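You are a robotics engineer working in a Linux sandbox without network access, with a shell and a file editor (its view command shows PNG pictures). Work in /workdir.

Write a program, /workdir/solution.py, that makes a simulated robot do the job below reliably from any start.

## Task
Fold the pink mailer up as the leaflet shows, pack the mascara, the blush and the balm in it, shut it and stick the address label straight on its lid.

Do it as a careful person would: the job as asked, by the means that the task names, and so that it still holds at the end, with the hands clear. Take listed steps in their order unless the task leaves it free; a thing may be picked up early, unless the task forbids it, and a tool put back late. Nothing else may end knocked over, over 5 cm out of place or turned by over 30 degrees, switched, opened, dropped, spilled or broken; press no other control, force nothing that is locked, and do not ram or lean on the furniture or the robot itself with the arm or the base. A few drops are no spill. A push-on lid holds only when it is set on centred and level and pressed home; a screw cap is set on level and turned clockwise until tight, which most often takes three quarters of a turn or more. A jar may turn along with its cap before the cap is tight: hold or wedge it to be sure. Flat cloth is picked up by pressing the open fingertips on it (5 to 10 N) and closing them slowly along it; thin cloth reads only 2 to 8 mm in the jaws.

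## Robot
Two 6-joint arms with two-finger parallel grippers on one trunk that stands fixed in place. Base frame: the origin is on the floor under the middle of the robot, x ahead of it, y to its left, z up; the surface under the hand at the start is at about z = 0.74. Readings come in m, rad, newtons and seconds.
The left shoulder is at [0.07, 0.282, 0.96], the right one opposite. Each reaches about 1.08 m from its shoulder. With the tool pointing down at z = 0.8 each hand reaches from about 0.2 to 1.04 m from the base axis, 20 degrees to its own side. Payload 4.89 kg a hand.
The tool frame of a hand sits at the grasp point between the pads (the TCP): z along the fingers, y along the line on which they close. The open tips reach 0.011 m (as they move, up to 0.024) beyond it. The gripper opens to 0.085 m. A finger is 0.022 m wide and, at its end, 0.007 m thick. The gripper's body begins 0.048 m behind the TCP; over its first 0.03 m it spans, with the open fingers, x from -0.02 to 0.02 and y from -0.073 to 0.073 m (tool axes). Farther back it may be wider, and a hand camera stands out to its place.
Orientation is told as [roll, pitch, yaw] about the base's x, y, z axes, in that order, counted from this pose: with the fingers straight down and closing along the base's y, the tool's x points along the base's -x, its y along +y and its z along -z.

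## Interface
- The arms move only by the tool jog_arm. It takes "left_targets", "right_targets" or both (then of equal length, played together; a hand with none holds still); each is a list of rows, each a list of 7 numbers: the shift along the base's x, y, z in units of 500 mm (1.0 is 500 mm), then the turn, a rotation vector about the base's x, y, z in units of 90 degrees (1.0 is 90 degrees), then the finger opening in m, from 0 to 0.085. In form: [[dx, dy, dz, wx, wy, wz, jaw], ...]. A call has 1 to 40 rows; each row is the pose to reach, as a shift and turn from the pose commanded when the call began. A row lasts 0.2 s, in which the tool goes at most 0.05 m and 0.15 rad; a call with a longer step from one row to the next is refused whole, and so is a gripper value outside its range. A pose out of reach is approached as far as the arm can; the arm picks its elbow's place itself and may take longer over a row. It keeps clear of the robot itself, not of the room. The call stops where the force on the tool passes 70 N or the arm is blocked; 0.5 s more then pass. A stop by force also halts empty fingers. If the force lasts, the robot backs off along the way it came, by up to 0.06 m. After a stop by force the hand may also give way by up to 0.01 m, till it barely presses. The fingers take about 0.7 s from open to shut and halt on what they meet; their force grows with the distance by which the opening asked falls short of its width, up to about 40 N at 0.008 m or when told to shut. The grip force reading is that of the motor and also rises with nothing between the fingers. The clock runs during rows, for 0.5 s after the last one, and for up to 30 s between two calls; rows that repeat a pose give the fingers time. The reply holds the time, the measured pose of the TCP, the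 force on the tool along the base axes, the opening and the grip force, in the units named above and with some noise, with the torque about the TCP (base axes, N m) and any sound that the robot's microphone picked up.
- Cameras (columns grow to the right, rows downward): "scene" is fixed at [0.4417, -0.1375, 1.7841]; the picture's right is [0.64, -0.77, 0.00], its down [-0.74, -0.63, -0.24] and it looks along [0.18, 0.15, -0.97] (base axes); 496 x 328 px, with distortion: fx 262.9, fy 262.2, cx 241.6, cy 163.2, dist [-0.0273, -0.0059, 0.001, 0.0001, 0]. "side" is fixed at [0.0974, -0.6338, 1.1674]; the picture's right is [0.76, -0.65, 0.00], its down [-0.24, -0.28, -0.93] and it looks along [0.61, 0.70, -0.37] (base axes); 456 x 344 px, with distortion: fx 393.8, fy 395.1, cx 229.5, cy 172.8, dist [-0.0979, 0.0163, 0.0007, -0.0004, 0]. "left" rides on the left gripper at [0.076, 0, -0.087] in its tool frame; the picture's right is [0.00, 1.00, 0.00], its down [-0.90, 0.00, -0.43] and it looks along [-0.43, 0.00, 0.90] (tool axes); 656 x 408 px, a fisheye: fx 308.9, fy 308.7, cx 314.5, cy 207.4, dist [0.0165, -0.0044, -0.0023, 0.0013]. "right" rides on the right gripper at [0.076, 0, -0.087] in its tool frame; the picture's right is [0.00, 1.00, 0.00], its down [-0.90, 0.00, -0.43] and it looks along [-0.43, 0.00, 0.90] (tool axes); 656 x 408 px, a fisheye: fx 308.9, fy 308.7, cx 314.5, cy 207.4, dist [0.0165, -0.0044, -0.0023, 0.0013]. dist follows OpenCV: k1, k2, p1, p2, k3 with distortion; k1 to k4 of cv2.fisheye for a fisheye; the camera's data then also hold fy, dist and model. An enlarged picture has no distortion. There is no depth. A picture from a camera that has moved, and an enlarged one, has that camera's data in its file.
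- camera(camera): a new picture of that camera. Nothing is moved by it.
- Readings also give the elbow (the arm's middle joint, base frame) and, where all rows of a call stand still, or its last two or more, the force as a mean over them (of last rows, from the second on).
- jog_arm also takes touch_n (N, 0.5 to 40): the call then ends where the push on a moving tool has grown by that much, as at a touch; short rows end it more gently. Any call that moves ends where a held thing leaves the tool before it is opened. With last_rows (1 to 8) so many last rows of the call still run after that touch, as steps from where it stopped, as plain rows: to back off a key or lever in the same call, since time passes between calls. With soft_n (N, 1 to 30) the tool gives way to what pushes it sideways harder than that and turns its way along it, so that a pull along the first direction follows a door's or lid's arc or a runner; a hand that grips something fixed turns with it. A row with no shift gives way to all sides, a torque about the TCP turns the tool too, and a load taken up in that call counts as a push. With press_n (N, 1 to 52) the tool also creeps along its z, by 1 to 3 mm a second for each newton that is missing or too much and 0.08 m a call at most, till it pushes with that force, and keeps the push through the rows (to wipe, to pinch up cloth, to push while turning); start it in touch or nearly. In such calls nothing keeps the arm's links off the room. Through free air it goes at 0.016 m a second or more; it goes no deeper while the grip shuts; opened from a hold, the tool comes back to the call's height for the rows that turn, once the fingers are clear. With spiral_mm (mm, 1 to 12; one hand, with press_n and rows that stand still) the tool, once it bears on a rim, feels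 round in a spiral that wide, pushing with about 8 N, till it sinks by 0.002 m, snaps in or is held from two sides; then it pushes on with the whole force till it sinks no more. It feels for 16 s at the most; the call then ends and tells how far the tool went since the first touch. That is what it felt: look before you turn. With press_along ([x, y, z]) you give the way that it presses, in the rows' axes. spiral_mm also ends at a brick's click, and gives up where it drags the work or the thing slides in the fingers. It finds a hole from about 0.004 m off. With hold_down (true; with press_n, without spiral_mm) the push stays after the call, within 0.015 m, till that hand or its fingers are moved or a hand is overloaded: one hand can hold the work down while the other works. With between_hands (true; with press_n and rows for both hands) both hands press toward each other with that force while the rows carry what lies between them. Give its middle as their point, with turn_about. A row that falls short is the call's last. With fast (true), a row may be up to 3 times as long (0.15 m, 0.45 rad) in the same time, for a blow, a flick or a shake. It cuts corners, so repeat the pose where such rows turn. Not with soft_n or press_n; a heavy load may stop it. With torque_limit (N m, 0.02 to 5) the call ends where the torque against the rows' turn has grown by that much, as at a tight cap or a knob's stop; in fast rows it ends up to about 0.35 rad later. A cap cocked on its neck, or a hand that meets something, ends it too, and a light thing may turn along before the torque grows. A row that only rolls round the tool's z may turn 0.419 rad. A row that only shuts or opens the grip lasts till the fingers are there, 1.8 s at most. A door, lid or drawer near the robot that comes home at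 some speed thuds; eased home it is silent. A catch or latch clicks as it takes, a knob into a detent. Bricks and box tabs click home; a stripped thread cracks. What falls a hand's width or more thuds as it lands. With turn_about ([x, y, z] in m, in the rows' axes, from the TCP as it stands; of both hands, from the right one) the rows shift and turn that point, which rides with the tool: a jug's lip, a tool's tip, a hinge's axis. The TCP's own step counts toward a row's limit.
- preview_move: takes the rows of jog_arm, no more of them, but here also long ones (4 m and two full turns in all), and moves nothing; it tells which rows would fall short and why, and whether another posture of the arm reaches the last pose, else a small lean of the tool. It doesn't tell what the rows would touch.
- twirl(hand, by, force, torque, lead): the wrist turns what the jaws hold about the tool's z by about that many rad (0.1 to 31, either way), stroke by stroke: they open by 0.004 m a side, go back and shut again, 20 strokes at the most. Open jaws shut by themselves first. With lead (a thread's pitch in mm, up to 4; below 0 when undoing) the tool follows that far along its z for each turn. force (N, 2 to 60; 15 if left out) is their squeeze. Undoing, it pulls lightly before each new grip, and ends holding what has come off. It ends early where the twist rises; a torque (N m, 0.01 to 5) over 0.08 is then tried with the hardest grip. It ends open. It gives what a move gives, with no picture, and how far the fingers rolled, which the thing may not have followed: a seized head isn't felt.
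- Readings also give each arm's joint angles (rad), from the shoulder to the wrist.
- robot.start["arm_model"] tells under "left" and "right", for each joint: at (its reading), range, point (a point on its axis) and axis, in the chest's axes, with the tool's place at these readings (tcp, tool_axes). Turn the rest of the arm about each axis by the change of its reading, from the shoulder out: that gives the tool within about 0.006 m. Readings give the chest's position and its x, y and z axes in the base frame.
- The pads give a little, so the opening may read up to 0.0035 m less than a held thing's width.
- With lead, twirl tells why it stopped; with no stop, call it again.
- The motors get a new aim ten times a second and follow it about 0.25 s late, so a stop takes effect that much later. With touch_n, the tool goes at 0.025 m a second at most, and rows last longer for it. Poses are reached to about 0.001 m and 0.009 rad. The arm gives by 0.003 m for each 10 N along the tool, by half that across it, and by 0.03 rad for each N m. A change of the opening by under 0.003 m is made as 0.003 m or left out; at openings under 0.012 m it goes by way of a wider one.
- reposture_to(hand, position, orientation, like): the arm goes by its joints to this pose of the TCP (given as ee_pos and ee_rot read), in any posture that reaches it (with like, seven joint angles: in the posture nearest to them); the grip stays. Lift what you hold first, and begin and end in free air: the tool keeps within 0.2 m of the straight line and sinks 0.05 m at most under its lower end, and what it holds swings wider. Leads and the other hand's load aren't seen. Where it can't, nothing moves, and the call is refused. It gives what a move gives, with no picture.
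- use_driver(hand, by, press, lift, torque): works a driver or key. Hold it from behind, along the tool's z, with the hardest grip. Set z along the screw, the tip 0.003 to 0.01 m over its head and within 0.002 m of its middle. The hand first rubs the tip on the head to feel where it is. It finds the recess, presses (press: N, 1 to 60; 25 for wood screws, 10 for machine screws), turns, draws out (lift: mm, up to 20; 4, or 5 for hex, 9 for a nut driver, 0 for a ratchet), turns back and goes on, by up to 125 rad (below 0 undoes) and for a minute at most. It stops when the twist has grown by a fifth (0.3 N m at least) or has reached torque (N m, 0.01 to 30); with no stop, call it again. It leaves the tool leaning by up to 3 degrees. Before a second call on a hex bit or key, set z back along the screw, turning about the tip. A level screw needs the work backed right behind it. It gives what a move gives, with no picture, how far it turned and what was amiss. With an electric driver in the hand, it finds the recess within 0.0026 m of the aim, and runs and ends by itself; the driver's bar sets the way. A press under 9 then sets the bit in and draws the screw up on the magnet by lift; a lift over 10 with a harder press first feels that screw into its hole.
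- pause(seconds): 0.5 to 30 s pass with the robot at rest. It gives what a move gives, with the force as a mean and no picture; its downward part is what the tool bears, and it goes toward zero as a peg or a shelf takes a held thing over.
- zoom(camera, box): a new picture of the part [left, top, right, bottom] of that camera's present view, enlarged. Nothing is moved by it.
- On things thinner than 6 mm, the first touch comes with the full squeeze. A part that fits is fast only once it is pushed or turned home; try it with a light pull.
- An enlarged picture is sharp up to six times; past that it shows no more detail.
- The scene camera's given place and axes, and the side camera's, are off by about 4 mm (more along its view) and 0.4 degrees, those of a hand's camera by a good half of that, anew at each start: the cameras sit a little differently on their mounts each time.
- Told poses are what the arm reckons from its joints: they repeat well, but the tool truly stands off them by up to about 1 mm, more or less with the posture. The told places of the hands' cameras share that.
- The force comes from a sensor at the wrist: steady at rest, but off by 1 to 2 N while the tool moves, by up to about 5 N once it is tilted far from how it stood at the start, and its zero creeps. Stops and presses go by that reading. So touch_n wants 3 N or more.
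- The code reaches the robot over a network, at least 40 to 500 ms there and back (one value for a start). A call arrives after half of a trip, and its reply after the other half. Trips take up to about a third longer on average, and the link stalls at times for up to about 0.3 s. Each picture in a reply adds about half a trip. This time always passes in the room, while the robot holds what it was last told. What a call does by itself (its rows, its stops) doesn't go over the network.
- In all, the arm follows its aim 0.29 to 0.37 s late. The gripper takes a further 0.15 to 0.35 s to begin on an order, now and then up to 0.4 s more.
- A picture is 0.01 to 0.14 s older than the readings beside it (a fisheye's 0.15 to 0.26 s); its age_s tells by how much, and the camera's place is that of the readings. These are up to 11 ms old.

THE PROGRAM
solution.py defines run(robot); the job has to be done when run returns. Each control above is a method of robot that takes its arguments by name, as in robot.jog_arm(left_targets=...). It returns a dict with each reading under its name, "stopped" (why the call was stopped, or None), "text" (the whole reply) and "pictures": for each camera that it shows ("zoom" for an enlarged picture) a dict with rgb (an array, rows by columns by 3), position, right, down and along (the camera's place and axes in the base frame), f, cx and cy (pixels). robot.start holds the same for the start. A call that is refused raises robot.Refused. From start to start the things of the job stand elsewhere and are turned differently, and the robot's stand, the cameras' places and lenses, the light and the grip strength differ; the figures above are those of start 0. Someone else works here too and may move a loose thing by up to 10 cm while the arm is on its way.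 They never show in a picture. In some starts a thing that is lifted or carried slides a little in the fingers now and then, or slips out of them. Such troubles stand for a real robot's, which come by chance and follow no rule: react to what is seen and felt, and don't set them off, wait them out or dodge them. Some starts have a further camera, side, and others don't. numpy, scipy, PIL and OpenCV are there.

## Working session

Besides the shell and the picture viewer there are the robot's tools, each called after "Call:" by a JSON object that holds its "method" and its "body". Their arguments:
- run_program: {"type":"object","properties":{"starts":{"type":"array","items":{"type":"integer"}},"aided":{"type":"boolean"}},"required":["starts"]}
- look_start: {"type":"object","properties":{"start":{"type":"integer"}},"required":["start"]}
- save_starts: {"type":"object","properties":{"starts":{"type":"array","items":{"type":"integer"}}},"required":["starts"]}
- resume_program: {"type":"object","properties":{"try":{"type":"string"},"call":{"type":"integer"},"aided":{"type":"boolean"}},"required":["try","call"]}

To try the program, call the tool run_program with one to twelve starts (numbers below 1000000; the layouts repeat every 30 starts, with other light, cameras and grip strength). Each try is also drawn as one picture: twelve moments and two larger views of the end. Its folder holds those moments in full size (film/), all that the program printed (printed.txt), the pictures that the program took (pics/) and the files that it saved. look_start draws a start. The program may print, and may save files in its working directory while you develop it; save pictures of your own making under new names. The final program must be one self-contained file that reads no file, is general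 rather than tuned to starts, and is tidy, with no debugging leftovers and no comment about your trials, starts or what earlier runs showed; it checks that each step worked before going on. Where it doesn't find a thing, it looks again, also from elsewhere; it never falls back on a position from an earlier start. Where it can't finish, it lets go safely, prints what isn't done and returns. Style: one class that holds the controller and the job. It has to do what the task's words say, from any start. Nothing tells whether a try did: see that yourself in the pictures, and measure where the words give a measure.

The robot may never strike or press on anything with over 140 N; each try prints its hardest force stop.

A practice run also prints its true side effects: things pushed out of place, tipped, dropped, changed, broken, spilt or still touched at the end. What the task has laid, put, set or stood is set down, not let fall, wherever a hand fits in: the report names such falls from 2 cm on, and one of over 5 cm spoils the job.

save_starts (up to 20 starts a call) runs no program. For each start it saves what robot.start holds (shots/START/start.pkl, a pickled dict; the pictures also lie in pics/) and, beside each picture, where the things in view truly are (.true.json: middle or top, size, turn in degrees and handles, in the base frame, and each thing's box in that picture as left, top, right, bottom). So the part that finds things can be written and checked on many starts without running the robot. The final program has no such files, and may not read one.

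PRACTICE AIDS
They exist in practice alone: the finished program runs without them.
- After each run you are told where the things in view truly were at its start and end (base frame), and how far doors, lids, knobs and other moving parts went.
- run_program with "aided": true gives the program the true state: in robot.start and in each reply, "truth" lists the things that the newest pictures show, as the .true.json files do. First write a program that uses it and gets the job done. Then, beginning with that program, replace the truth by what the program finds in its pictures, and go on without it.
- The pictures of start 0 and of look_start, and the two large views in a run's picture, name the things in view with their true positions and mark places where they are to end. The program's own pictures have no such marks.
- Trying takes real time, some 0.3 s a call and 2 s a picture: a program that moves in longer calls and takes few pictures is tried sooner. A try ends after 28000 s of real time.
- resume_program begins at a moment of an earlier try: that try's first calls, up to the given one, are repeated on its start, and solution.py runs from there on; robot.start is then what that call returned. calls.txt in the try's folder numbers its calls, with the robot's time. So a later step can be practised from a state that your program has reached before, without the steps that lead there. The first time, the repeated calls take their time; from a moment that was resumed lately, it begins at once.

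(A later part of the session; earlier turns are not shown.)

```bash
cd /workdir && cat src/e_fold.py
```

```text
    # ------------------------------------------------------------------ folding

    def edge_y(self, x):
        """Where the table's edge runs under the mailer, at its X."""
        place = self.places["mailer"]
        return (place[0] + x * cos(place[2]) - self.table_edge) / sin(place[2])

    def fold_front_wall(self):
        """The wall juts out over the table's edge; a finger comes up under it and bends it well past upright."""
        def push(angle):
            lean = np.interp(angle, [30, 90], [25, 0])
            along, behind = forward(90 - angle), forward(-angle)
            corner = np.array([-28, -61.5, 1.2]) - 1.2 * behind - 5.5 * forward(lean - 90)
            if angle > 90:
                return self.pose(corner + 51 * along, cam=180)
            depth = np.interp(angle, [0, 90], [24, 12])
            return self.pose(corner + 62.5 * along - depth * forward(lean), cam=180, lean=(-90, lean))

        self.bring(self.table_edge + FRONT_DEPTH)
        self.make_way()
        self.hold_down("right", 5, 40, lean=(90, 20), cam=0)
        self.expect({"front wall": 70})
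        self.move({"left": [self.pose((-150, -130, 140), jaw=0)]
                   + [self.pose(tip, 180, (-90, 25)) for tip in ((-28, -155, 40), (-28, -145, -38))]})
        self.move({"left": [push(angle) for angle in range(-12, 140, 6)]}, step=20, rest=2)
        self.move({"left": [push(120), push(100), self.pose((-28, -75, 100), 180), self.pose((-200, -60, 200))]})
        self.let_go("right")

    def raise_back_wall(self):
        """Tip the mailer over the table's edge, get a finger under its raised lid and bend the back wall up."""
        lean = (180, 52)

        def tip_over(z, tilt, x=0, y=0):
            return self.pose((x, self.edge_y(0) + y, z), lean=(-90, tilt), jaw=0)

        def push(angle):
            gap = 1.5 + 13 * sin(angle) + max(31 * cos(angle), -9 * cos(angle))
            return self.pose(np.array([-122, 61.5, 1.2]) + 137 * forward(angle - 90) - gap * forward(angle), 0, lean)

        self.bring(self.table_edge + SIDES_DEPTH)
        self.make_way()
        self.expect({"back wall": 35, "left lid wing": 15})
        self.move({"left": [self.pose((-170, 100, 140), -45, (180, 25), jaw=0), self.pose((-185, 190, 50), 0, lean)],
                   "right": [tip_over(150, 0, x=60), tip_over(60, 0)]})
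        self.move({"right": tip_over(10, 0)})
        self.move({"right": tip_over(-5, 0)}, step=5, rest=1)
        self.move({"right": tip_over(-5, 22)}, swing=0.05, rest=1)
        self.move({"left": [self.pose((-170, 192, 13), 0, lean), self.pose((-122, 192, 13), 0, lean), push(20)]})
        self.move({"right": [tip_over(-5, 10), tip_over(30, 10)]}, step=10, swing=0.05)
        self.move({"right": tip_over(30, 15, -20, 40)})
        self.move({"right": tip_over(-3, 15, -20, 40)}, step=8, rest=1)
        self.move({"left": [push(angle) for angle in np.linspace(20, 98, 10)]}, rest=2)
        self.move({"left": [push(angle) for angle in np.linspace(95, 40, 5)]})
        self.move({"left": [self.pose((-185, 190, 65), 0, lean), self.pose((-220, 150, 200), -45, (180, 25))],
                   "right": tip_over(100, 10, y=20)})

    def push_lid(self, angle):
        """Pose of the left hand behind the end of the straight lid, with the back wall at this angle."""
        lean = np.interp(angle, [40, 80], [13, 0])
        reach = 240 * forward(angle - 90) - 22 * forward(-lean) if angle < 90 else 218 * forward(angle - 90)
        tip = np.array([0, 61.5, 1.2]) + reach - 1.5 * forward(angle) + 11 * forward(-90 - lean)
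        return self.pose(tip, lean=(90, lean), jaw=0)

    def fold_back_wall(self):
        start = self.folds["back wall"] - 8
        behind = 61.5 + 240 * cos(start) + 25
        self.make_way()
        self.expect({"back wall": 66})
        self.move({"left": [self.pose((x, behind, 240 * sin(start) + z), jaw=0) for x, z in ((-190, 90), (0, 90), (0, 0))]})
        self.hold_down("right", 158, 12, lean=(0, 42))
        self.move({"left": [self.push_lid(angle) for angle in np.linspace(start, 142, 22)]}, rest=2)
        self.move({"left": [self.push_lid(angle) for angle in np.linspace(142, 58, 8)]})
        self.rise(["left"])
        self.let_go("right")

    def fold_ears(self, hand):
        """Bend in both ears on a hand's side, while the other hand pins the base."""
        sign, lean = SIDE[hand], (OUTWARD[hand], 40)
        axes = self.pose(Z, lean=lean, place=(0, 0, 0))[1]

        def push(end, wall, angle):
            up, inward = forward(end * (wall - 90)), forward(end * wall)
            along, normal = sign * X * cos(angle) + inward * sin(angle), inward * cos(angle) - sign * X * sin(angle)
            spot = np.array([sign * 99.5, end * 61.5, 1.2]) + 36 * up + 38 * along
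            return self.pose(spot - normal * (1.5 + np.abs(normal @ axes) @ (11, 5.4, 0)), lean=lean, jaw=0)

        if self.places["mailer"][0] < EARS_X - 12:
            self.bring(EARS_X)
        self.make_way()
        self.hold_down(OTHER[hand], -sign * 30, 15, lean=(OUTWARD[OTHER[hand]], 20))
        self.move({hand: self.pose((sign * 190, 0, 110), lean=lean, jaw=0)})
        for end, name in ((-1, "front"), (1, "back")):
            wall = self.folds[f"{name} wall"]
            if self.folds[f"{hand} {name} ear"] < EAR_REST:
                self.expect({f"{hand} {name} ear": 70})
                near = [self.pose(tip, lean=lean) for tip in ((sign * 185, end * 60, 70), (sign * 170, end * 120, 45))]
                self.move({hand: near + [push(end, wall, angle) for angle in (-30, *range(-10, 141, 10))]}, rest=2)
                self.move({hand: [push(end, wall, angle) for angle in range(120, 50, -20)]
                           + [self.pose((sign * 170, end * 45, 60), lean=lean)]})
        self.let_go(OTHER[hand])

    def pin_base(self, hand):
        """Pin the base from one side, leaving room for the other hand on the opposite side wall."""
        self.make_way()
        self.hold_down(hand, SIDE[hand] * 30, -5, lean=(OUTWARD[hand], 22), cam=OUTWARD[hand])

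    def lift_flap(self, hand, top):
        """Path that takes a finger under a side flap and up to top; a flat flap is met beyond the table's edge."""
        sign = SIDE[hand]
        y = np.clip(self.edge_y(sign * 215) - 22, -56, -44)

        def under(angle):
            lean = np.interp(angle, [10, 75], [35, 10])
            depth = np.interp(angle, [75, 95], [28, 40])
            x = 103 + 134 * cos(angle) + 1.5 * sin(angle) - depth * sin(lean) + 13 * cos(lean)
            z = 1.2 + 134 * sin(angle) - 1.5 * cos(angle) - depth * cos(lean) - 13 * sin(lean)
            return self.pose((sign * x, np.interp(angle, [30, 70], [y, -20]), z), lean=(90 - sign * 100, lean), jaw=0)

        above, beside, below = (self.pose((sign * x, y, z), lean=(90 - sign * 100, 35), jaw=0)
                                for x, z in ((230, 170), (265, 40), (255, -45)))
        start = [below, under(-8), under(0), under(8)] if self.lies_flat(hand) else []
        return [above, beside, *start, *map(under, range(15, top + 1, 5))]

    def lies_flat(self, hand):
        return self.folds[f"{hand} outer wall"] < 18

    def raise_flap(self, hand):
        """Crease a side flap upward, so that it will not jam against the ears once these stand upright."""
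        path = self.lift_flap(hand, 95)
        self.pin_base(OTHER[hand])
        self.expect({f"{hand} outer wall": 40})
        self.move({hand: path + path[-5:-14:-4] + path[:1]})
        self.let_go(OTHER[hand])

    def roll_pose(self, hand, outer, curl):
        """Open hand whose outer finger stays behind the outer wall while the inner one draws the inner wall down.

        outer is the outer wall's angle and curl that of the inner wall against it.
        """
        def ray(angle):
            return np.array([cos(angle), sin(angle)])

        top = outer + min(99, curl * np.interp(curl, [60, 125], [0.6, 0.8]))
        reach = np.interp(curl, [80, 140, 160, 180], [42, 55, 56, 51])
        x, z = ((103, 1.2) + 63.5 * ray(outer) + 6.5 * ray(top) + reach * ray(outer + curl)
                + 1.5 * ray(outer + curl - 90) + (np.interp(curl, [70, 100], [5, 0]), 0))
        jaw = np.clip(104.7 - x, 9.5, 64) if curl > 85 else 64
        return self.pose((SIDE[hand] * (x + jaw / 2), np.interp(curl, [90, 150], [-15, -28]), z), jaw=jaw)

    def draw_walls_upright(self, hand):
        """Squeeze the ears on a hand's side together, which stands the front and back walls up."""
        def at(x, z, jaw, lean):
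            return self.pose((SIDE[hand] * x, 0, z), OUTWARD[hand], (-90, lean), jaw)

        self.move({hand: [at(114, 120, 80, 0), at(114, 74, 80, 0)]}, rest=1)
        self.move({hand: [at(114, 62, 80, 0), at(110, 59, 66, 1), at(105, 55, 54, 2), at(102, 50, 40, 3),
                          at(101, 45, 28, 4), at(101, 42, 26, 4)]}, step=2, rest=1)

    def lock_side(self, hand):
        """Stand a side wall up, roll its inner wall over the ears and press its tabs into their slots."""
        helper = OTHER[hand]
        first = self.folds[f"{helper} outer wall"] < 80
        jutting = all(abs(self.edge_y(sign * 215) + SIDES_DEPTH) < 12 for sign in SIDE.values())
        if first and any(map(self.lies_flat, SIDE)) and not jutting:
            self.unchecked += ["left outer wall", "right outer wall"]
            self.bring(self.table_edge + SIDES_DEPTH)
        if self.lies_flat(helper):
            self.raise_flap(helper)
            if not self.folded(20, f"{helper} outer wall"):
                raise RuntimeError("the other flap did not stay up")
        path = self.lift_flap(hand, 70)
        self.pin_base(helper)
        self.expect({f"{hand} outer wall": 90, f"{hand} wall top": 90, f"{hand} inner wall": 90})
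        self.move({hand: path + [self.roll_pose(hand, *angles)
                                 for angles in ((80, 15), (86, 28), (88, 40), (88, 52), (90, 65), (90, 80))]})
        self.let_go(helper)
        self.move({helper: self.raised(helper, 70)})
        if first:
            self.draw_walls_upright(helper)
        self.clicks = 0
        for curls in ((95, 110, 125), (135, 145, 152, 158, 164), (170, 175, 180)):
            self.move({hand: [self.roll_pose(hand, 90, curl) for curl in curls]}, step=4)
            if self.load(hand) > 12:
                raise RuntimeError("the inner wall does not roll in")
        self.grip([hand], 6, rest=4)
        self.seat_tabs(hand)
        self.folds.update({f"{hand} front ear": 90, f"{hand} back ear": 90})
        self.expect({"front wall": 85, "back wall": 85})

    def seat_tabs(self, hand):
        """The other hand starts the tabs of the pinched wall into their slots; then this one presses them home."""
        sign, helper = SIDE[hand], OTHER[hand]
        x = self.fingertip(hand)[0]

        def at(tip, lean=60):
            return self.pose(tip, lean=(90 + sign * 97, lean), jaw=0)

        self.move({helper: [self.raised(helper, max(0, 110 - self.fingertip(helper)[2])), at((-sign * 50, -5, 130), 25),
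                            at((sign * 10, 15, 110)), at((x - sign * 20, 30, 88)), at((x + sign * 2, 30, 79))]}, rest=1)
        self.move({helper: at((x + sign * 3.5, 30, 59))}, step=3, rest=1)
        self.grip([hand], 25, rest=3)
        x = self.fingertip(hand)[0] - sign
        self.move({helper: [at((x, 30, 85)), at((-sign * 60, 0, 140), 40), at((-sign * 150, -20, 180), 20)]})
        self.move({hand: [self.raised(hand, 70), self.pose((x, -10, 85), jaw=0)]}, rest=3)
        for y in (-10, -32, 5):
            self.move({hand: [self.pose((x, y, z), jaw=0) for z in (80, 73)]})
            self.move({hand: self.pose((x, y, 50), jaw=0)}, step=4, touch_n=30)
            self.move({hand: self.pose((x, y, 85), jaw=0)})
            if self.clicks >= 2:
                break
```

```bash
cd /workdir && cat src/c_vision.py src/d_layout.py
```

```text
    # ------------------------------------------------------------------ seeing

    def picture(self, camera):
        return self.developed(camera, self.robot.camera(camera=camera)["pictures"][camera])

    @staticmethod
    def developed(camera, shot):
        """Add a map for each colour that is looked for, scaled so that 1 is the threshold."""
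        image = cv2.GaussianBlur(np.asarray(shot["rgb"], np.float32), (0, 0), 0.8) + 2
        pixels = image[::4, ::4].reshape(-1, 3)
        pixels = pixels[pixels.max(axis=1) < 250]
        chroma, cast = np.log(pixels[:, ::2] / pixels[:, 1:2]), np.zeros(2)
        for width in (0.2, 0.12, 0.06, 0.06):
            weight = pixels[:, 1] ** 2 * np.exp(-((chroma - cast) ** 2).sum(axis=1) / (2 * width ** 2))
            cast = weight @ chroma / weight.sum()
        red, green, blue = np.moveaxis(image / np.exp([cast[0], 0, cast[1]]).astype(np.float32), -1, 0)
        total = red + green + blue + 30
        light = green / np.float32(np.percentile(green, 80))
        pink = (red - green - 1.5 * np.maximum(green - blue, 0)) / total / 0.042
        maps = {"light": light, "mailer": pink, "label": light / 0.55, "stuck label": 2 - pink,
                "mascara": np.minimum(red - green, green - blue) / total / 0.033,
                "blush": (green - np.maximum(red, blue)) / total / 0.03,
                "balm": (blue - np.maximum(red, green)) / total / 0.04}
        # The gap between the black fingers would pass for the label on its black feeder.
        maps["label"][int(shot["cy"] + 0.1 * shot["f"]):] = np.nan
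        return {**shot, "camera": camera, "maps": maps, "eye": np.array(shot["position"]) * 1000,
                "axes": np.column_stack([shot["right"], shot["down"], shot["along"]])}

    def project(self, picture, points):
        mount = self.mounts[picture["camera"]]
        rays = (points - picture["eye"]) @ picture["axes"] - mount[:3]
        x, y, z = np.moveaxis(rays + np.cross(rays, np.radians(mount[3:])), -1, 0)
        if picture.get("model") == "fisheye":
            radius = np.maximum(np.hypot(x, y), 1e-6)
            angle = np.minimum(np.arctan2(radius, z), 1.6)
            scale = angle * np.polyval([*picture["dist"][::-1], 1], angle ** 2) / radius
            u, v = x * scale, y * scale
        else:
            k1, k2, p1, p2, k3 = picture.get("dist", np.zeros(5))
            x, y = x / np.maximum(z, 1), y / np.maximum(z, 1)
            square = np.minimum(x * x + y * y, 2)
            scale = np.polyval([k3, k2, k1, 1], square)
            u = x * scale + 2 * p1 * x * y + p2 * (square + 2 * x * x)
            v = y * scale + 2 * p2 * x * y + p1 * (square + 2 * y * y)
        return np.stack([picture["f"] * u + picture["cx"], picture.get("fy", picture["f"]) * v + picture["cy"]], -1)

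    @staticmethod
    def sample(image, pixels, beyond=np.nan):
        pixels = pixels.astype(np.float32)
        return cv2.remap(image, pixels[..., 0], pixels[..., 1], cv2.INTER_LINEAR, borderValue=beyond)

    @staticmethod
    def filled(shape, polygons):
        mask = np.zeros(shape, np.uint8)
        for polygon in polygons:
            cv2.fillPoly(mask, [np.round(polygon * 16).astype(np.int32)], 1, shift=4)
        return mask

    @staticmethod
    def mean_over(image, area):
        return cv2.filter2D(image, -1, np.float32(area / area.sum()), borderType=cv2.BORDER_REPLICATE)

    def faces(self, name, place, eye, folds=None):
        """Outlines, in the base frame, that together cover a thing as it is seen from eye."""
        if name == "mailer":
            return self.mailer_faces(place, eye, folds or self.folds)
        if name not in ITEMS:
            return [to_base(place, rectangle(LABEL_SIZE, FEEDER_TOP if name == "label" else LID_TOP - 1))]
        length, width, height, _ = ITEMS[name]
        if length == width:
            rim = np.array([heading(a) * width / 2 for a in range(0, 360, 10)])
        else:
            rim = rectangle((width, length))
        return [to_base(place, rim + z * Z) for z in np.linspace(0, height, 4)]

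    @staticmethod
    def mailer_faces(place, eye, folds):
        frames, faces = {None: (turn(Z, place[2]), to_base(place, np.zeros(3)))}, []
        for name, (parent, hinge, away, rim) in PANELS.items():
            axes, origin = frames[parent]
            folded = axes @ turn(np.cross(away, Z), folds[name])
            origin = origin + (axes - folded) @ hinge
            frames[name] = folded, origin
            face, normal = rim @ folded.T + origin, folded[:, 2]
            faces.append(face + 1.3 * normal * np.sign((eye - face[0]) @ normal))
        return faces

    def spot(self, name, pictures):
        """Search the whole table for a thing's shape and colour. Gives its rough place and how well it fits."""
        cell = 4
        height = FEEDER_TOP if name == "label" else ITEMS[name][2] if name in ITEMS else 2
        rows, columns = np.mgrid[-520:600:cell, 280:1080:cell]
        grid = np.stack([columns, rows, np.full(rows.shape, TABLE_TOP + height)], -1)
        half = 75 if name == "mailer" else 30
        size = (2 * half + 1,) * 2
        best = (0, None)
        for picture in pictures:
            eye = picture["eye"]
            found = np.clip(self.sample(picture["maps"][name], self.project(picture, grid)) - 0.5, 0, 1)
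            surely, maybe = np.nan_to_num(found), np.nan_to_num(found, nan=name == "label")
            near = self.places.get(name, eye)[:2] if name == "mailer" else eye[:2]
            for bearing in BEARINGS.get(name, range(-180, 0, 10)):
                shadows = [eye + (face - eye) * (TABLE_TOP + height - eye[2]) / (face[:, 2:] - eye[2])
                           for face in self.faces(name, (*near, bearing), eye)]
                inside = self.filled(size, [(face[:, :2] - near) / cell + half for face in shadows])
                if name == "label":
                    around = [self.filled(size, [to_base((0, 0, bearing), rim)[:, :2] / cell + half])
                              for rim in FEEDER_RIMS]
                else:
                    around = [cv2.dilate(inside, np.ones((9, 9), np.uint8)) > inside]
                score = self.mean_over(surely, inside) - np.max([self.mean_over(maybe, area) for area in around], 0)
                index = np.unravel_index(score.argmax(), score.shape)
                if score[index] > best[0]:
                    best = score[index], np.array([*grid[index][:2], bearing], float)
        return best[1], best[0]

    def edges(self, name, picture, faces, reach):
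        """Match the outline of the faces with the nearest edges of the thing's colour in the picture.

        Gives the indices of the matched points, the edge and its normal at each, and how many were in view.
        """
        polygons = [self.project(picture, face) for face in faces]
        mask = self.filled(picture["maps"][name].shape, polygons).astype(np.float32)
        pixels = np.vstack(polygons)
        normals = np.vstack([np.roll(p, -1, axis=0) - np.roll(p, 1, axis=0) for p in polygons])[:, ::-1] * (1, -1)
        normals /= np.linalg.norm(normals, axis=1, keepdims=True) + 1e-9
        ahead, behind = self.sample(mask, pixels[:, None] + normals[:, None] * [[2], [-2]]).T
        index = np.flatnonzero(np.abs(ahead - behind) > 0.9)
        if not len(index):
            return index, pixels[index], normals[index], 0
        pixels, normals = pixels[index], normals[index] * np.sign(behind - ahead)[index, None]
        offsets = np.arange(-reach - 4, reach + 5)
        rays = pixels[:, None] + normals[:, None] * offsets[:, None]
        colour = self.sample(picture["maps"][name], rays) - 1
        lit = self.sample(picture["maps"]["light"], rays) > (0.22 if name != "label" else 0)
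        before, after = colour[:, 3:-4], colour[:, 4:-3]
        falls = ((before > 0) & (after <= 0) & (colour[:, 1:-6] > 0) & (colour[:, 6:-1] < 0) & (colour[:, 7:] < 0)
                 & lit[:, 7:])
        crossing = np.where(falls, offsets[3:-4] + before / np.where(falls, before - after, 1), np.inf)
        nearest = crossing[np.arange(len(index)), np.abs(crossing).argmin(axis=1)]
        hit = np.isfinite(nearest)
        in_view = (lit[:, reach + 8] & (lit[:, reach] | (colour[:, reach] > 0))) | hit
        return index[hit], pixels[hit] + normals[hit] * nearest[hit, None], normals[hit], in_view.sum()

    def fit(self, name, faces, guess, spread, pictures, reaches=(24, 12, 6, 3)):
        """Adjust the values that faces(values, eye) takes until its outline lies on the edges in the pictures.

        Gives the values and the share of the outline in view that lies on an edge.
        """
        guess, spread = np.array(guess, float), np.array(spread, float)
        values = guess

        def misses(values, matches):
            return np.concatenate([
                ((self.project(picture, np.vstack(faces(values, picture["eye"]))[index]) - edge) * normal).sum(1)
                for picture, (index, edge, normal, _) in zip(pictures, matches)])

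        def errors(values, matches, scale):
            miss = misses(values, matches) / scale
            return np.r_[np.sign(miss) * np.sqrt(np.log1p(miss ** 2)), 2 * (values - guess) / spread]

        for reach in reaches:
            matches = [self.edges(name, picture, faces(values, picture["eye"]), reach) for picture in pictures]
            values = least_squares(errors, values, x_scale=spread, max_nfev=8, args=(matches, reach / 3)).x
        in_view = sum(match[3] for match in matches)
        return values, (np.abs(misses(values, matches)) < 2).sum() / max(in_view, 30)

    def measure(self, name, place, pictures):
        return self.fit(name, partial(self.faces, name), place, [10, 10, 10], pictures, (14, 7, 3))

    def read_fold(self, panel, pictures):
        """Take for a crease the angle at which the mailer covers the pink in the pictures best."""
        def agreement(angle):
            total = -3 * abs(angle - self.folds[panel])
            for picture in pictures:
                maps = picture["maps"]
                faces = self.faces("mailer", self.places["mailer"], picture["eye"], {**self.folds, panel: angle})
                mask = self.filled(maps["light"].shape, [self.project(picture, face) for face in faces]) > 0
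                pink = maps["mailer"][mask] > 1
                total += pink.sum() - (~pink & (maps["light"][mask] > 0.22)).sum()
            return total

        self.folds[panel] = max([self.folds[panel], *range(-40 if panel == "lid" else 0, 101, 10)], key=agreement)

    def fit_mailer(self, pictures, panels):
        def faces(values, eye):
            return self.faces("mailer", values[:3], eye, {**self.folds, **dict(zip(panels, values[3:]))})

        guess = [*self.places["mailer"], *(self.folds[panel] for panel in panels)]
        values, share = self.fit("mailer", faces, guess, [30, 30, 15] + [6] * len(panels), pictures)
        self.places["mailer"] = values[:3]
        self.folds.update(zip(panels, values[3:]))
        return share

    def view_mailer(self, cam=None):
        """Pictures from both hands, from high above the mailer's left and right."""
        place = (*to_base(self.places["mailer"], PIVOT)[:2], FACING)
        self.rise()
        self.move({hand: self.pose((sign * (115 if cam is None else 150), 0, HIGH), cam or OUTWARD[hand], jaw=85,
                                   place=place) for hand, sign in SIDE.items()}, rest=2)
        return [self.picture(hand) for hand in SIDE]

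    def expect(self, folds):
        """Note the angles at which a step is meant to leave creases; the next look checks them."""
        self.folds.update(folds)
        self.unchecked += [panel for panel in folds if panel not in self.unchecked]

    def look(self):
        """Measure where the mailer is and how its creases stand, unless nothing has moved since the last look."""
        if self.reply is self.last_look[0]:
            return self.last_look[1]
        expected = dict(self.folds)
        for _ in range(3):
            pictures = self.view_mailer()
            for panel in self.unchecked:
                self.read_fold(panel, pictures)
            loose = [panel for panel, angle in self.folds.items() if angle not in (0, 90)]
            if self.fit_mailer(pictures, loose) > 0.6:
                self.unchecked, self.last_look = [], (self.reply, pictures)
                return pictures
            self.folds.update(expected)
            self.search("mailer")
        raise RuntimeError("the mailer does not look as expected")

    def folded(self, least, *panels):
        self.look()
        return all(self.folds[panel] >= least for panel in panels)

    def search(self, *names):
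        """Find things roughly, with the fixed camera and with the hands out to the sides."""
        self.rise()
        for x in (700, 820, 520):
            self.move({hand: self.pose((sign * 330, 0, 330), jaw=85, place=(x, 0, FACING))
                       for hand, sign in SIDE.items()}, rest=2)
            pictures = [self.picture(camera) for camera in self.mounts]
            for name in names:
                place, score = self.spot(name, {"mailer": pictures[:1], "label": pictures[1:]}.get(name, pictures))
                if score > 0.45:
                    self.places[name] = place
                    names = [other for other in names if other != name]
            if not names:
                return
        raise RuntimeError("not found: " + ", ".join(names))

    def locate(self, name):
        """Measure a cosmetic or the label from close by. Gives the hand that then hovers over it."""
        for _ in range(4):
            before = self.places[name]
            hand = "left" if before[1] > self.work_y else "right"
            y, height = (45, 210) if name == "label" else (-40, 105)
            self.make_way()
            self.move({hand: [self.pose((0, y, z), jaw=85, place=before) for z in (HIGH, height)]}, rest=2)
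            picture = self.picture(hand)
            place, score = self.spot(name, [picture])
            if score < 0.45:
                self.search(name)
                continue
            self.places[name], share = self.measure(name, place, [picture])
            if share > 0.5 and np.linalg.norm(self.places[name][:2] - before[:2]) < 30:
                return hand
        raise RuntimeError(f"the {name} cannot be made out")

    def calibrate(self, pictures):
        """Learn from several views of the flat mailer how the hand cameras sit on their mounts."""
        def faces(values, eye):
            self.mounts.update(left=values[3:9], right=values[9:])
            return self.faces("mailer", values[:3], eye)

        guess = [*self.places["mailer"], *np.zeros(12)]
        values, share = self.fit("mailer", faces, guess, [30, 30, 15] + [2, 2, 2, 0.2, 0.2, 0.2] * 2, pictures)
        good = share > 0.7
        self.mounts.update(left=values[3:9] * good, right=values[9:] * good)
        self.places["mailer"] = values[:3]
        return good

    def find_table_edge(self, pictures):
        """The table's front edge runs along y; the floor in front of it is darker."""
        xs, ys = np.arange(300, 620), np.arange(-400, 450, 5)
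        grid = np.stack([*np.meshgrid(xs, ys), np.full((len(ys), len(xs)), TABLE_TOP)], -1)
        steps = []
        for picture in pictures:
            pixels = self.project(picture, grid)
            light = np.log(self.sample(picture["maps"]["light"], pixels))
            light[(light < np.log(0.15)) | (self.sample(picture["maps"]["mailer"], pixels) > 0.5)] = np.nan
            steps.append(light[:, 4:] - light[:, :-4])
        steps = np.vstack(steps)
        seen = np.isfinite(steps).sum(axis=0) > 40
        profile = np.zeros(len(seen))
        profile[seen] = np.nanmedian(steps[:, seen], axis=0)
        if profile.max() < 0.08:
            raise RuntimeError("the table's edge is not in view")
        peak = np.flatnonzero(profile > 0.6 * profile.max())
        peak = peak[peak > peak[-1] - 8]
        return np.average(xs[2:-2][peak], weights=profile[peak])


    # ------------------------------------------------------------------ making room

    def survey(self):
        self.search("mailer", "label", *ITEMS)
        pictures = self.view_mailer(cam=-90) + self.view_mailer()
        if not self.calibrate(pictures):
            raise RuntimeError("the flat mailer cannot be made out")
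        edge = self.find_table_edge(pictures)
        self.locate("label")
        self.table_edge = edge
        feeder = self.feeder()
        gap = cKDTree(to_base(self.places["mailer"], FLAT)[:, :2]).query(feeder)[0].min()
        for self.work_y in WORK_Y:
            beside_hand = feeder[feeder[:, 0] < edge + 200, 1] > self.work_y - 290
            if not beside_hand.any() and self.sweep().query(feeder)[0].min() > min(20, gap - 3):
                break

    def feeder(self):
        rim = np.vstack([rectangle(FEEDER_SIZE, y=FEEDER_BEHIND_LABEL), rectangle(LABEL_SIZE)])
        return to_base(self.places["label"], rim)[:, :2]

    def sweep(self):
        """Points of the table that the flat mailer passes over on its way to the work place."""
        place = self.places["mailer"]
        start, end = to_base(place, PIVOT)[:2], np.array([self.table_edge + FRONT_DEPTH + PIVOT[1], self.work_y])
        spin = wrap(FACING - place[2])
        route = [(*middle, place[2]) for middle in np.linspace(start, end, 20)]
        route += [(*end, place[2] + part) for part in np.linspace(0, spin, 40)]
        route += [(end[0] - back, end[1], FACING) for back in range(0, FRONT_DEPTH - SIDES_DEPTH, 10)]
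        return cKDTree(np.vstack([to_base(stop, FLAT - PIVOT)[:, :2] for stop in route]))

    def room(self, name, points):
        """By how much a cosmetic at these points would clear the mailer's way, the work and the feeder."""
        radius = np.hypot(*ITEMS[name][:2]) / 2
        return np.min([self.sweep().query(points)[0] - radius - 10,
                       np.abs(points[..., 1] - self.work_y) - radius - 195,
                       cKDTree(self.feeder()).query(points)[0] - 60], axis=0)

    def crowded(self):
        """The cosmetics that lie in the way, the outermost first."""
        names = [name for name in ITEMS if self.room(name, self.places[name][:2]) < 0]
        return sorted(names, key=lambda name: -abs(self.places[name][1] - self.work_y))

    def parking_place(self, name):
        """A free place nearby, with a straight way to it past the other things."""
        start = self.places[name][:2]
        spots = np.mgrid[self.table_edge + 70:self.table_edge + 401:10, -430:self.work_y + 371:10].reshape(2, -1).T
        ways = np.linspace(start, spots, 20)
        room, way = self.room(name, spots), np.zeros(len(spots))
        others = [(self.places[other][None, :2], 115) for other in ITEMS if other != name]
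        for points, needed in others + [(self.feeder(), 75)]:
            gaps = cKDTree(points).query(ways)[0]
            room = np.minimum(room, gaps[-1] - needed)
            way = np.minimum(way, gaps.min(axis=0) - np.minimum(gaps[0], needed))
        best = np.argmax(np.minimum(room, 15) + way - 0.05 * np.linalg.norm(spots - start, axis=1))
        return np.array([*spots[best], self.places[name][2]])

    def grasp(self, name):
        """Take hold of a cosmetic where it lies. Gives the hand and its lean, which is away from the feeder."""
        hand = self.locate(name)
        place, (length, width, _, _) = self.places[name], ITEMS[name]
        feeder = self.feeder()
        gap, nearest = cKDTree(feeder).query(place[:2])
        lean = (-90, 0)
        if length == width and gap < 100:
            x, y = place[:2] - feeder[nearest]
            away = np.degrees(np.arctan2(y, x))
            place[2] = FACING + wrap(away, 180)
            lean = (away - place[2], np.interp(gap, [35, 60], [20, 0]))
        low = GRIP_HEIGHT + 11 * sin(lean[1])
        over = [self.pose(heading(lean[0]) * z * sin(lean[1]) + (low + z) * Z, lean=lean, jaw=width + 24, place=place)
                for z in (100, 20, 0)]
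        self.move({hand: over[:2]}, rest=1)
        if self.move({hand: over[2]}, touch_n=5):
            raise RuntimeError(f"the fingers came down on the {name}")
        self.move({hand: self.pose(low * Z, lean=lean, jaw=width - 2.5, place=place)}, rest=3)
        if abs(self.width(hand) - width) > 4 or self.reply[f"{hand}_grasp_force"] < 4:
            raise RuntimeError(f"the {name} is not in the fingers")
        held, share = self.measure(name, place, [self.picture(hand)])
        if share < 0.4 or np.linalg.norm(held[:2] - place[:2]) > 6:
            raise RuntimeError(f"the {name} is not held by its middle")
        return hand, lean

    def set_down(self, hand, name, pose):
        self.move({hand: pose}, step=15, rest=1, touch_n=5, carrying=True)
        self.grip([hand], ITEMS[name][1] + 5)

    def make_room(self):
        for name in self.crowded():
            hand, lean = self.grasp(name)
            start, goal, jaw = self.places[name], self.parking_place(name), self.jaw[hand]
            low = GRIP_HEIGHT + 11 * sin(lean[1])
            self.move({hand: [self.pose((low + 9) * Z, lean=lean, jaw=jaw, place=place) for place in (start, goal)]},
                      step=25, carrying=True)
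            self.set_down(hand, name, self.pose(low * Z, lean=lean, jaw=jaw, place=goal))
            self.places[name] = goal

    def slide(self, goal):
        """Drag the mailer toward the goal under two fingertips. They slip a little, so they go a little farther."""
        flat = self.folds["back wall"] < 15
        pivot, radius, lean = (PIVOT, 125, 8) if flat else (12 * Y, 170, 15)
        place = self.places["mailer"]
        start, end = to_base(place, pivot)[:2], to_base(goal, pivot)[:2]
        most = STROKE if flat and np.linalg.norm(end - start) < 30 else 5
        spin = np.clip(wrap(goal[2] - place[2]) * 1.15, -most, most)

        def tips(part, z):
            frame = (*(start + (end - start) * part), FACING + spin * (part - 0.55))
            return {hand: self.pose((sign * radius, 0, z), lean=(OUTWARD[hand], lean), jaw=0, place=frame)
                    for hand, sign in SIDE.items()}

        self.make_way()
        self.move(tips(0, 150))
        self.move(tips(0, 10), rest=1)
        self.move(tips(0, -1), step=4, rest=1)
        stops = [tips(part, -1) for part in np.linspace(0, 1.1, 11)[1:]]
        self.move({hand: [stop[hand] for stop in stops] for hand in SIDE}, step=15, rest=1)
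        self.move(tips(1.1, 30), rest=1)
        bearing = place[2] + spin / 1.15
        self.places["mailer"] = np.array([*to_base((*end, bearing), -pivot)[:2], bearing])

    def bring(self, x):
        """Slide the mailer until it faces the robot with the middle of its base at x."""
        goal = np.array([x, self.work_y, FACING])
        for _ in range(10):
            self.look()
            miss = self.places["mailer"] - goal
            if abs(miss[0]) < 3.5 and abs(miss[1]) < 12 and abs(wrap(miss[2])) < 2:
                return
            self.slide(goal)
        raise RuntimeError("the mailer does not slide into place")
```

```bash
cd /workdir && cat src/f_close.py; cat tmp/lg.sh; tmp/lg.sh 057_start3 202 215 330
```

```text
    # ------------------------------------------------------------------ packing and shutting

    def move_mailer(self, goal):
        """Pinch the left wall and slide the box to the goal; the hand keeps hold of it."""
        def pinch(z, jaw, place=None):
            return self.pose((-99.7, 0, z), jaw=jaw, place=place)

        self.make_way()
        self.move({"left": [pinch(150, 35), pinch(80, 35)]}, rest=1)
        if self.move({"left": pinch(38, 35)}, touch_n=6):
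            raise RuntimeError("the fingers came down on the wall")
        self.grip(["left"], 0)
        if not 6 < self.width("left") < 14:
            raise RuntimeError("the wall is not in the fingers")
        self.move({"left": pinch(38, 0, goal)}, step=20, rest=1, carrying=True)
        self.places["mailer"] = np.array(goal, float)

    def crease_tuck(self):
        """Bend the tuck flap far over, and the lid back so that the box stays open for packing."""
        def pinch(lid, tuck, out=27, jaw=0):
            tip = LID_HINGE + LID_LENGTH * forward(lid) + out * forward(lid + tuck) + 45 * X
            return self.oriented(tip, forward(lid + tuck), X, jaw)

        self.move_mailer((PACK_X, self.work_y, FACING))
        lid, tuck = self.folds["back wall"] - 90 + self.folds["lid"], self.folds["tuck flap"]
        self.move({"right": [self.pose((200, 20, HIGH + 20), -45), pinch(lid, tuck, 85, 60), pinch(lid, tuck, 27, 60)]})
        self.move({"right": pinch(lid, tuck)}, rest=2)
        if self.width("right") < 0.5:
            raise RuntimeError("the tuck flap is not in the fingers")
        self.expect({"lid": -24, "tuck flap": 65})
        self.move({"right": [pinch(*angles) for angles in np.linspace((lid, tuck), (-55, 128), 13)]}, step=12, rest=1)
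        self.move({"right": [pinch(*angles) for angles in np.linspace((-55, 128), (-27, 66), 6)]}, step=15)
        self.grip(SIDE, 32)
        self.move({"right": [pinch(-27, 66, 85, 32), self.pose((200, 0, 260), -45)], "left": self.raised("left", 110)})

    def packed(self, name):
        """Whether a cosmetic is seen lying on the floor of the box."""
        pictures = self.look()
        length, width, height, _ = ITEMS[name]
        x, y = np.meshgrid(np.arange(-92, 93, 2), np.arange(-56, 57, 2))
        floor = to_base(self.places["mailer"], np.stack([x, y, np.full(x.shape, height + 3)], -1))
        seen = [self.sample(picture["maps"][name], self.project(picture, floor)) > 1 for picture in pictures]
        return 4 * np.any(seen, axis=0).sum() > 0.4 * length * width

    def pack(self, name):
        hand, lean = self.grasp(name)
        _, width, _, (x, y) = ITEMS[name]
        jaw, tilt = self.jaw[hand], x / 55 * 13

        def over(z):
            return self.pose((x, y, z), lean=(180, tilt), jaw=jaw)

        beside = self.pose((SIDE[hand] * 190, -40, 120), jaw=jaw)
        self.move({hand: [self.raised(hand, 110), beside, over(110), over(40)]}, carrying=True)
        self.set_down(hand, name, over(3.2 + GRIP_HEIGHT + width / 2 * abs(sin(tilt))))
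        jaw = self.jaw[hand]
        self.move({hand: [over(130), self.pose((SIDE[hand] * 190, -40, 150), jaw=jaw)]})

    def wing_pose(self, hand, lid, wing, out=0, jaw=0):
        """Pose for pinching a lid wing, with the lid tipped forward by lid and the wing bent by wing."""
        across = SIDE[hand] * X * cos(wing) + forward(lid + 90) * sin(wing)
        wrist = forward(lid) * cos(35) + across * sin(35)
        tip = LID_HINGE + SIDE[hand] * 93 * X + 72 * forward(lid) + 33 * across + out * wrist
        return self.oriented(tip, wrist, across, jaw)

    def straddle_pose(self, lid, tuck, out=0):
        """Open hand across the lid's front corner, one finger on the lid and one on the tuck flap."""
        corner = LID_HINGE + LID_LENGTH * forward(lid) + 25 * X
        on_lid = corner - 35 * forward(lid) - 1.5 * forward(lid + 90)
        on_tuck = corner + 35 * forward(lid + tuck) - 1.5 * forward(lid + tuck + 90)
        wrist = forward(lid + tuck / 2 - 90)
        return self.oriented((on_lid + on_tuck) / 2 + out * wrist, wrist, X, np.linalg.norm(on_tuck - on_lid))

    def push_lid_pose(self, lid, jaw=64, lean=0):
        spot = LID_HINGE + 84 * forward(lid) + 25 * X - 1.5 * forward(lid + 90)
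        return self.oriented(spot + jaw / 2 * forward(lean + 90), forward(lean), X, jaw)

    def shut_lid(self):
        """Both hands fold the wings in and start the lid down; then one guides the tuck flap in and presses."""
        lid, tuck = self.folds["back wall"] - 90 + self.folds["lid"], self.folds["tuck flap"]
        wings = {hand: self.folds[f"{hand} lid wing"] for hand in SIDE}
        self.make_way()
        self.move({hand: [self.pose((sign * 230, 0, 230), -90 + sign * 45, jaw=50),
                          self.wing_pose(hand, lid, wings[hand], 70, 50), self.wing_pose(hand, lid, wings[hand], 0, 50)]
                   for hand, sign in SIDE.items()})
        self.move({hand: self.wing_pose(hand, lid, wings[hand]) for hand in SIDE}, rest=2)
        if min(map(self.width, SIDE)) < 0.5:
            raise RuntimeError("a wing is not in the fingers")
        self.expect({"lid": 90, "tuck flap": 90, "left lid wing": 90, "right lid wing": 90})
        self.move({hand: [self.wing_pose(hand, lid, wing) for wing in np.linspace(wings[hand], 100, 8)]
                   for hand in SIDE})
        self.move({hand: [self.wing_pose(hand, angle, 100) for angle in np.linspace(lid, HANDOVER, 10)]
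                   for hand in SIDE}, step=12)
        self.move({"right": self.wing_pose("right", HANDOVER, 96, 0, 16)}, rest=2)
        self.move({"right": [self.wing_pose("right", HANDOVER, 96, 45, 16), self.pose((150, -70, 200), lean=(-90, 30)),
                             self.pose((110, -30, 250), -45), self.straddle_pose(HANDOVER, tuck, 60),
                             self.straddle_pose(HANDOVER, tuck)]})
        self.move({"left": self.wing_pose("left", HANDOVER, 96, 0, 16)}, rest=2)
        self.move({"left": [self.wing_pose("left", HANDOVER, 96, 45, 16), self.pose((-190, -80, 170), lean=(-90, 30))]})
        self.move({"right": [self.straddle_pose(*angles) for angles in (
            (42, 68), (47, 74), (52, 84), (55, 95), (57, 105), (59, 112), (62, 112), (65, 112), (68, 110), (71, 106))]},
            step=10, rest=1)
        self.move({"right": [self.push_lid_pose(72, 55, 25), self.push_lid_pose(74, 64, 12)]}, step=10)
        self.move({"right": [self.push_lid_pose(angle) for angle in (80, 86, 89, 91, 93)]}, step=6, rest=1)

    # ------------------------------------------------------------------ labelling

    def label_pose(self, y, z, jaw=0, place=None):
        """Right hand laid nearly flat, to hold the label's front edge by its faces."""
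        return self.pose((0, y, z), self.twist, (self.twist - 90, 62), jaw, place)

    def approach_label(self):
        """Come at the label's edge squarely or, where the arm would meet the robot, somewhat from one side."""
        feeder = self.places["label"]
        for self.twist in (0, -15, -30, 15):
            path = [self.pose((0, -100, 170), -45, (-90, 30), 30, feeder),
                    *(self.label_pose(y, z, 30, feeder) for y, z in ((-85, 125), (-70, 81), (-35, 81)))]
            if "fall short" not in self.robot.preview_move(right_targets=self.targets("right", path))["text"]:
                return self.move({"right": path}, rest=1)
        raise RuntimeError("the label is out of reach")

    def stick_label(self):
        """Draw the label off its feeder by the jutting edge, lay it on the lid and pin it before letting go."""
        self.look()
        self.locate("label")
        feeder = self.places["label"]
        self.approach_label()
        self.grip(["right"], 0)
        self.move({"right": [self.label_pose(y, z, place=feeder) for y, z in ((-38, 88), (-45, 105), (-65, 150))]},
                  step=8, carrying=True)
        self.move({"right": [self.label_pose(-25, 150), self.label_pose(-22, 118)],
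                   "left": self.pose((-150, 20, 110), 180, (180, 30), jaw=0)}, rest=1, carrying=True)
        self.move({"right": [self.label_pose(y, z) for y, z in ((-25, 105), (-31, 90), (-34, 76))]},
                  step=8, carrying=True)
        self.move({"left": [self.pose((x, 35, z), 180, (140, 25), jaw=0) for x, z in ((-60, 100), (0, 85), (0, 74))]})
        self.move({"left": self.pose((0, 35, 58), 180, (140, 25), jaw=0)}, step=4, touch_n=6)
        self.move({"right": self.label_pose(-31, 82, 13)}, rest=2)
        self.move({"right": self.label_pose(-60, 82, 13)}, step=6)
        self.move({"right": [self.label_pose(-100, 110, 13), self.pose((220, -40, 200))]})
        self.let_go("left")

    def labelled(self):
        """Whether the label is seen on the lid."""
        pictures = self.look()
        x, y = np.meshgrid(np.arange(-85, 86, 2), np.arange(-50, 51, 2))
        lid = to_base(self.places["mailer"], np.stack([x, y, np.full(x.shape, LID_TOP)], -1))
        white = [self.sample(picture["maps"]["stuck label"], self.project(picture, lid)) > 1 for picture in pictures]
        return 4 * np.all(white, axis=0).sum() > 0.5 * np.prod(LABEL_SIZE)

    def smooth_label(self):
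        """Press the label on all over, which also presses the lid home."""
        self.make_way()
        self.move({"left": self.pose((0, 0, 150), jaw=0)})
        for x, y in ((0, 0), (-33, 33), (33, 33), (33, -33), (0, -33), (-33, -33)):
            self.move({"left": [self.pose((x, y, z), jaw=0) for z in (80, 72)]})
            self.move({"left": self.pose((x, y, 52), jaw=0)}, step=4, touch_n=10)
            self.move({"left": self.pose((x, y, 80), jaw=0)})
        self.smoothed = True

    # ------------------------------------------------------------------ the job

    def plan(self):
        """The steps in their order: what is to be done, how, and how to tell that it is done."""
        steps = [
            ("find everything", self.survey, lambda: self.table_edge is not None),
            ("make room for the mailer", self.make_room, lambda: not self.crowded()),
            ("fold the front wall up", self.fold_front_wall, partial(self.folded, 58, "front wall")),
            ("raise the back wall", self.raise_back_wall, partial(self.folded, 22, "back wall")),
            ("fold the back wall up", self.fold_back_wall, partial(self.folded, 58, "back wall"))]
        steps += [(f"fold the {hand} ears in", partial(self.fold_ears, hand),
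                   partial(self.folded, EAR_REST, f"{hand} front ear", f"{hand} back ear")) for hand in ("right", "left")]
        steps += [(f"lock the {hand} side wall", partial(self.lock_side, hand),
                   partial(self.folded, 80, f"{hand} outer wall", f"{hand} inner wall")) for hand in ("right", "left")]
        steps += [("crease the tuck flap", self.crease_tuck, partial(self.folded, 45, "tuck flap"))]
        steps += [(f"pack the {name}", partial(self.pack, name), partial(self.packed, name)) for name in ITEMS]
        steps += [
            ("shut the lid", self.shut_lid, partial(self.folded, 80, "lid", "tuck flap", "left lid wing", "right lid wing")),
            ("lay the label on the lid", self.stick_label, self.labelled),
            ("press the label on", self.smooth_label, lambda: self.smoothed)]
        return steps

    def achieve(self, title, action, done):
        for _ in range(TRIES):
            if done():
                return
            try:
                action()
            except (RuntimeError, self.robot.Refused) as trouble:
                print(f"Could not {title}: {trouble}")
                self.back_off()
        if not done():
            raise RuntimeError(f"no success in {TRIES} tries")

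    def run(self):
        steps = self.plan()
        for index, step in enumerate(steps):
            try:
                self.achieve(*step)
            except (RuntimeError, self.robot.Refused) as trouble:
                print(f"Giving up ({trouble}). Not done: " + "; ".join(title for title, *_ in steps[index:]))
                break
        with suppress(RuntimeError, self.robot.Refused):
            self.back_off()


def run(robot):
    MailerJob(robot).run()
#!/bin/bash
# lg.sh run_start from to [width]
awk -v a=$2 -v b=$3 '/^[0-9]/{n=$1} n>=a&&n<=b' runs/$1/log.txt | grep -v '## spot' | sed -e 's/jog_arm t=[0-9]* //' -e 's/<[a-z_]*:[0-9]*//' -e 's/ the readings are.*|/ |/' | cut -c1-${4:-190}
203 make_way:276 L[-240,77,303] F[0,0,0] w85.1 g0 R[240,82,303] F[0,0,0] w85.1 g0 | M420,20,-90 Fwall=86 Bwall=86 LFear=86 LBear=73 LLwing=22 LOwall=31 RWtop=82 RIwall=98
204 hold_down:256 R[31,-5,9] F[0,0,1] w0.0 g33 | M420,20,-90 Fwall=86 Bwall=86 LFear=73 LBear=73 LLwing=22 LOwall=31 RWtop=82 RIwall=98
205 hold_down:257 R[31,-5,7] F[3,-6,25] w0.0 g34 | M420,20,-90 Fwall=86 Bwall=86 LFear=74 LBear=73 LLwing=22 LOwall=31 RWtop=82 RIwall=98
206 lock_side:890 L[-91,-15,79] F[-1,0,3] w65.4 g0 R[31,-4,6] F[4,-4,26] w0.0 g33 | M421,20,-91 Fwall=87 Bwall=86 LBear=73 LLwing=22 LWtop=55 LIwall=14 RWtop=82 RIwall=98
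207 let_go:262 R[31,-5,41] F[1,-1,1] w0.0 g33 | M421,17,-91 Fwall=87 Bwall=86 LLwing=22 LWtop=62 LIwall=13 RWtop=82 RIwall=98
208 lock_side:893 R[31,-6,112] F[1,-1,0] w0.0 g33 | M421,13,-91 Fwall=87 Bwall=86 lid=-3 LLwing=133 LWtop=66 LIwall=10 RWtop=82 RIwall=98
209 lock_side:898 L[-78,-21,43] F[1,-3,17] w51.3 g1 | M426,7,-90 tilt16 Fwall=87 Bwall=86 lid=33 LLwing=84 LWtop=97 LIwall=51 RWtop=82 RIwall=98
210 back_off:285 L[-78,-21,42] F[1,-4,16] w51.3 g0 R[58,-6,177] F[1,0,0] w0.0 g33 | M429,6,-88 tilt16 Fwall=87 Bwall=86 lid=33 LLwing=84 LWtop=98 LIwall=53 RWtop=82 RIwall=98
211 grip:251 L[-77,-22,46] F[0,0,0] w65.4 g0 left hand out of reach, approached as far as the arm can: row 1 (row 1: the arm can't take that pose from this posture; short by 0.0 m and 0.052 rad) | M441,13,-94 Fwall=87 Bwall=86 lid=16 LLwing=84 LOwall=84 LWtop=81 LIwall=37 RWtop=82 RIwall=98
212 back_off:285 L[-81,-23,101] F[0,0,0] w65.4 g0 | M441,12,-94 Fwall=87 Bwall=86 lid=15 LFear=88 LBear=88 LLwing=83 LOwall=73 LWtop=73 LIwall=34 RWtop=82 RIwall=98
213 rise:270 L[-81,-23,273] F[0,0,0] w65.4 g0 R[58,-5,268] F[1,0,1] w0.0 g33 | M441,12,-94 Fwall=87 Bwall=86 lid=15 LFear=88 LBear=88 LLwing=83 LOwall=73 LWtop=73 LIwall=34 RWtop=82 RIwall=98
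214 view_mailer:487 L[-115,49,291] F[0,0,0] w85.1 g0 R[114,52,290] F[1,0,1] w85.1 g0 | M441,12,-94 Fwall=87 Bwall=86 lid=15 LFear=88 LBear=88 LLwing=83 LOwall=73 LWtop=73 LIwall=34 RWtop=82 RIwall=98
## look share 0.51 at [451.2, 10.4, 266.8] err 10.2,-1.6,0.8 Fwall 78/87 Bwall 96/86 lid 0/15 LFear 72/88 LBear 78/88 LLwing 30/83 LOwall 90/73 LWtop 90/73 LIwall 90/34 RWtop 90/82 RIwall 90/98
```

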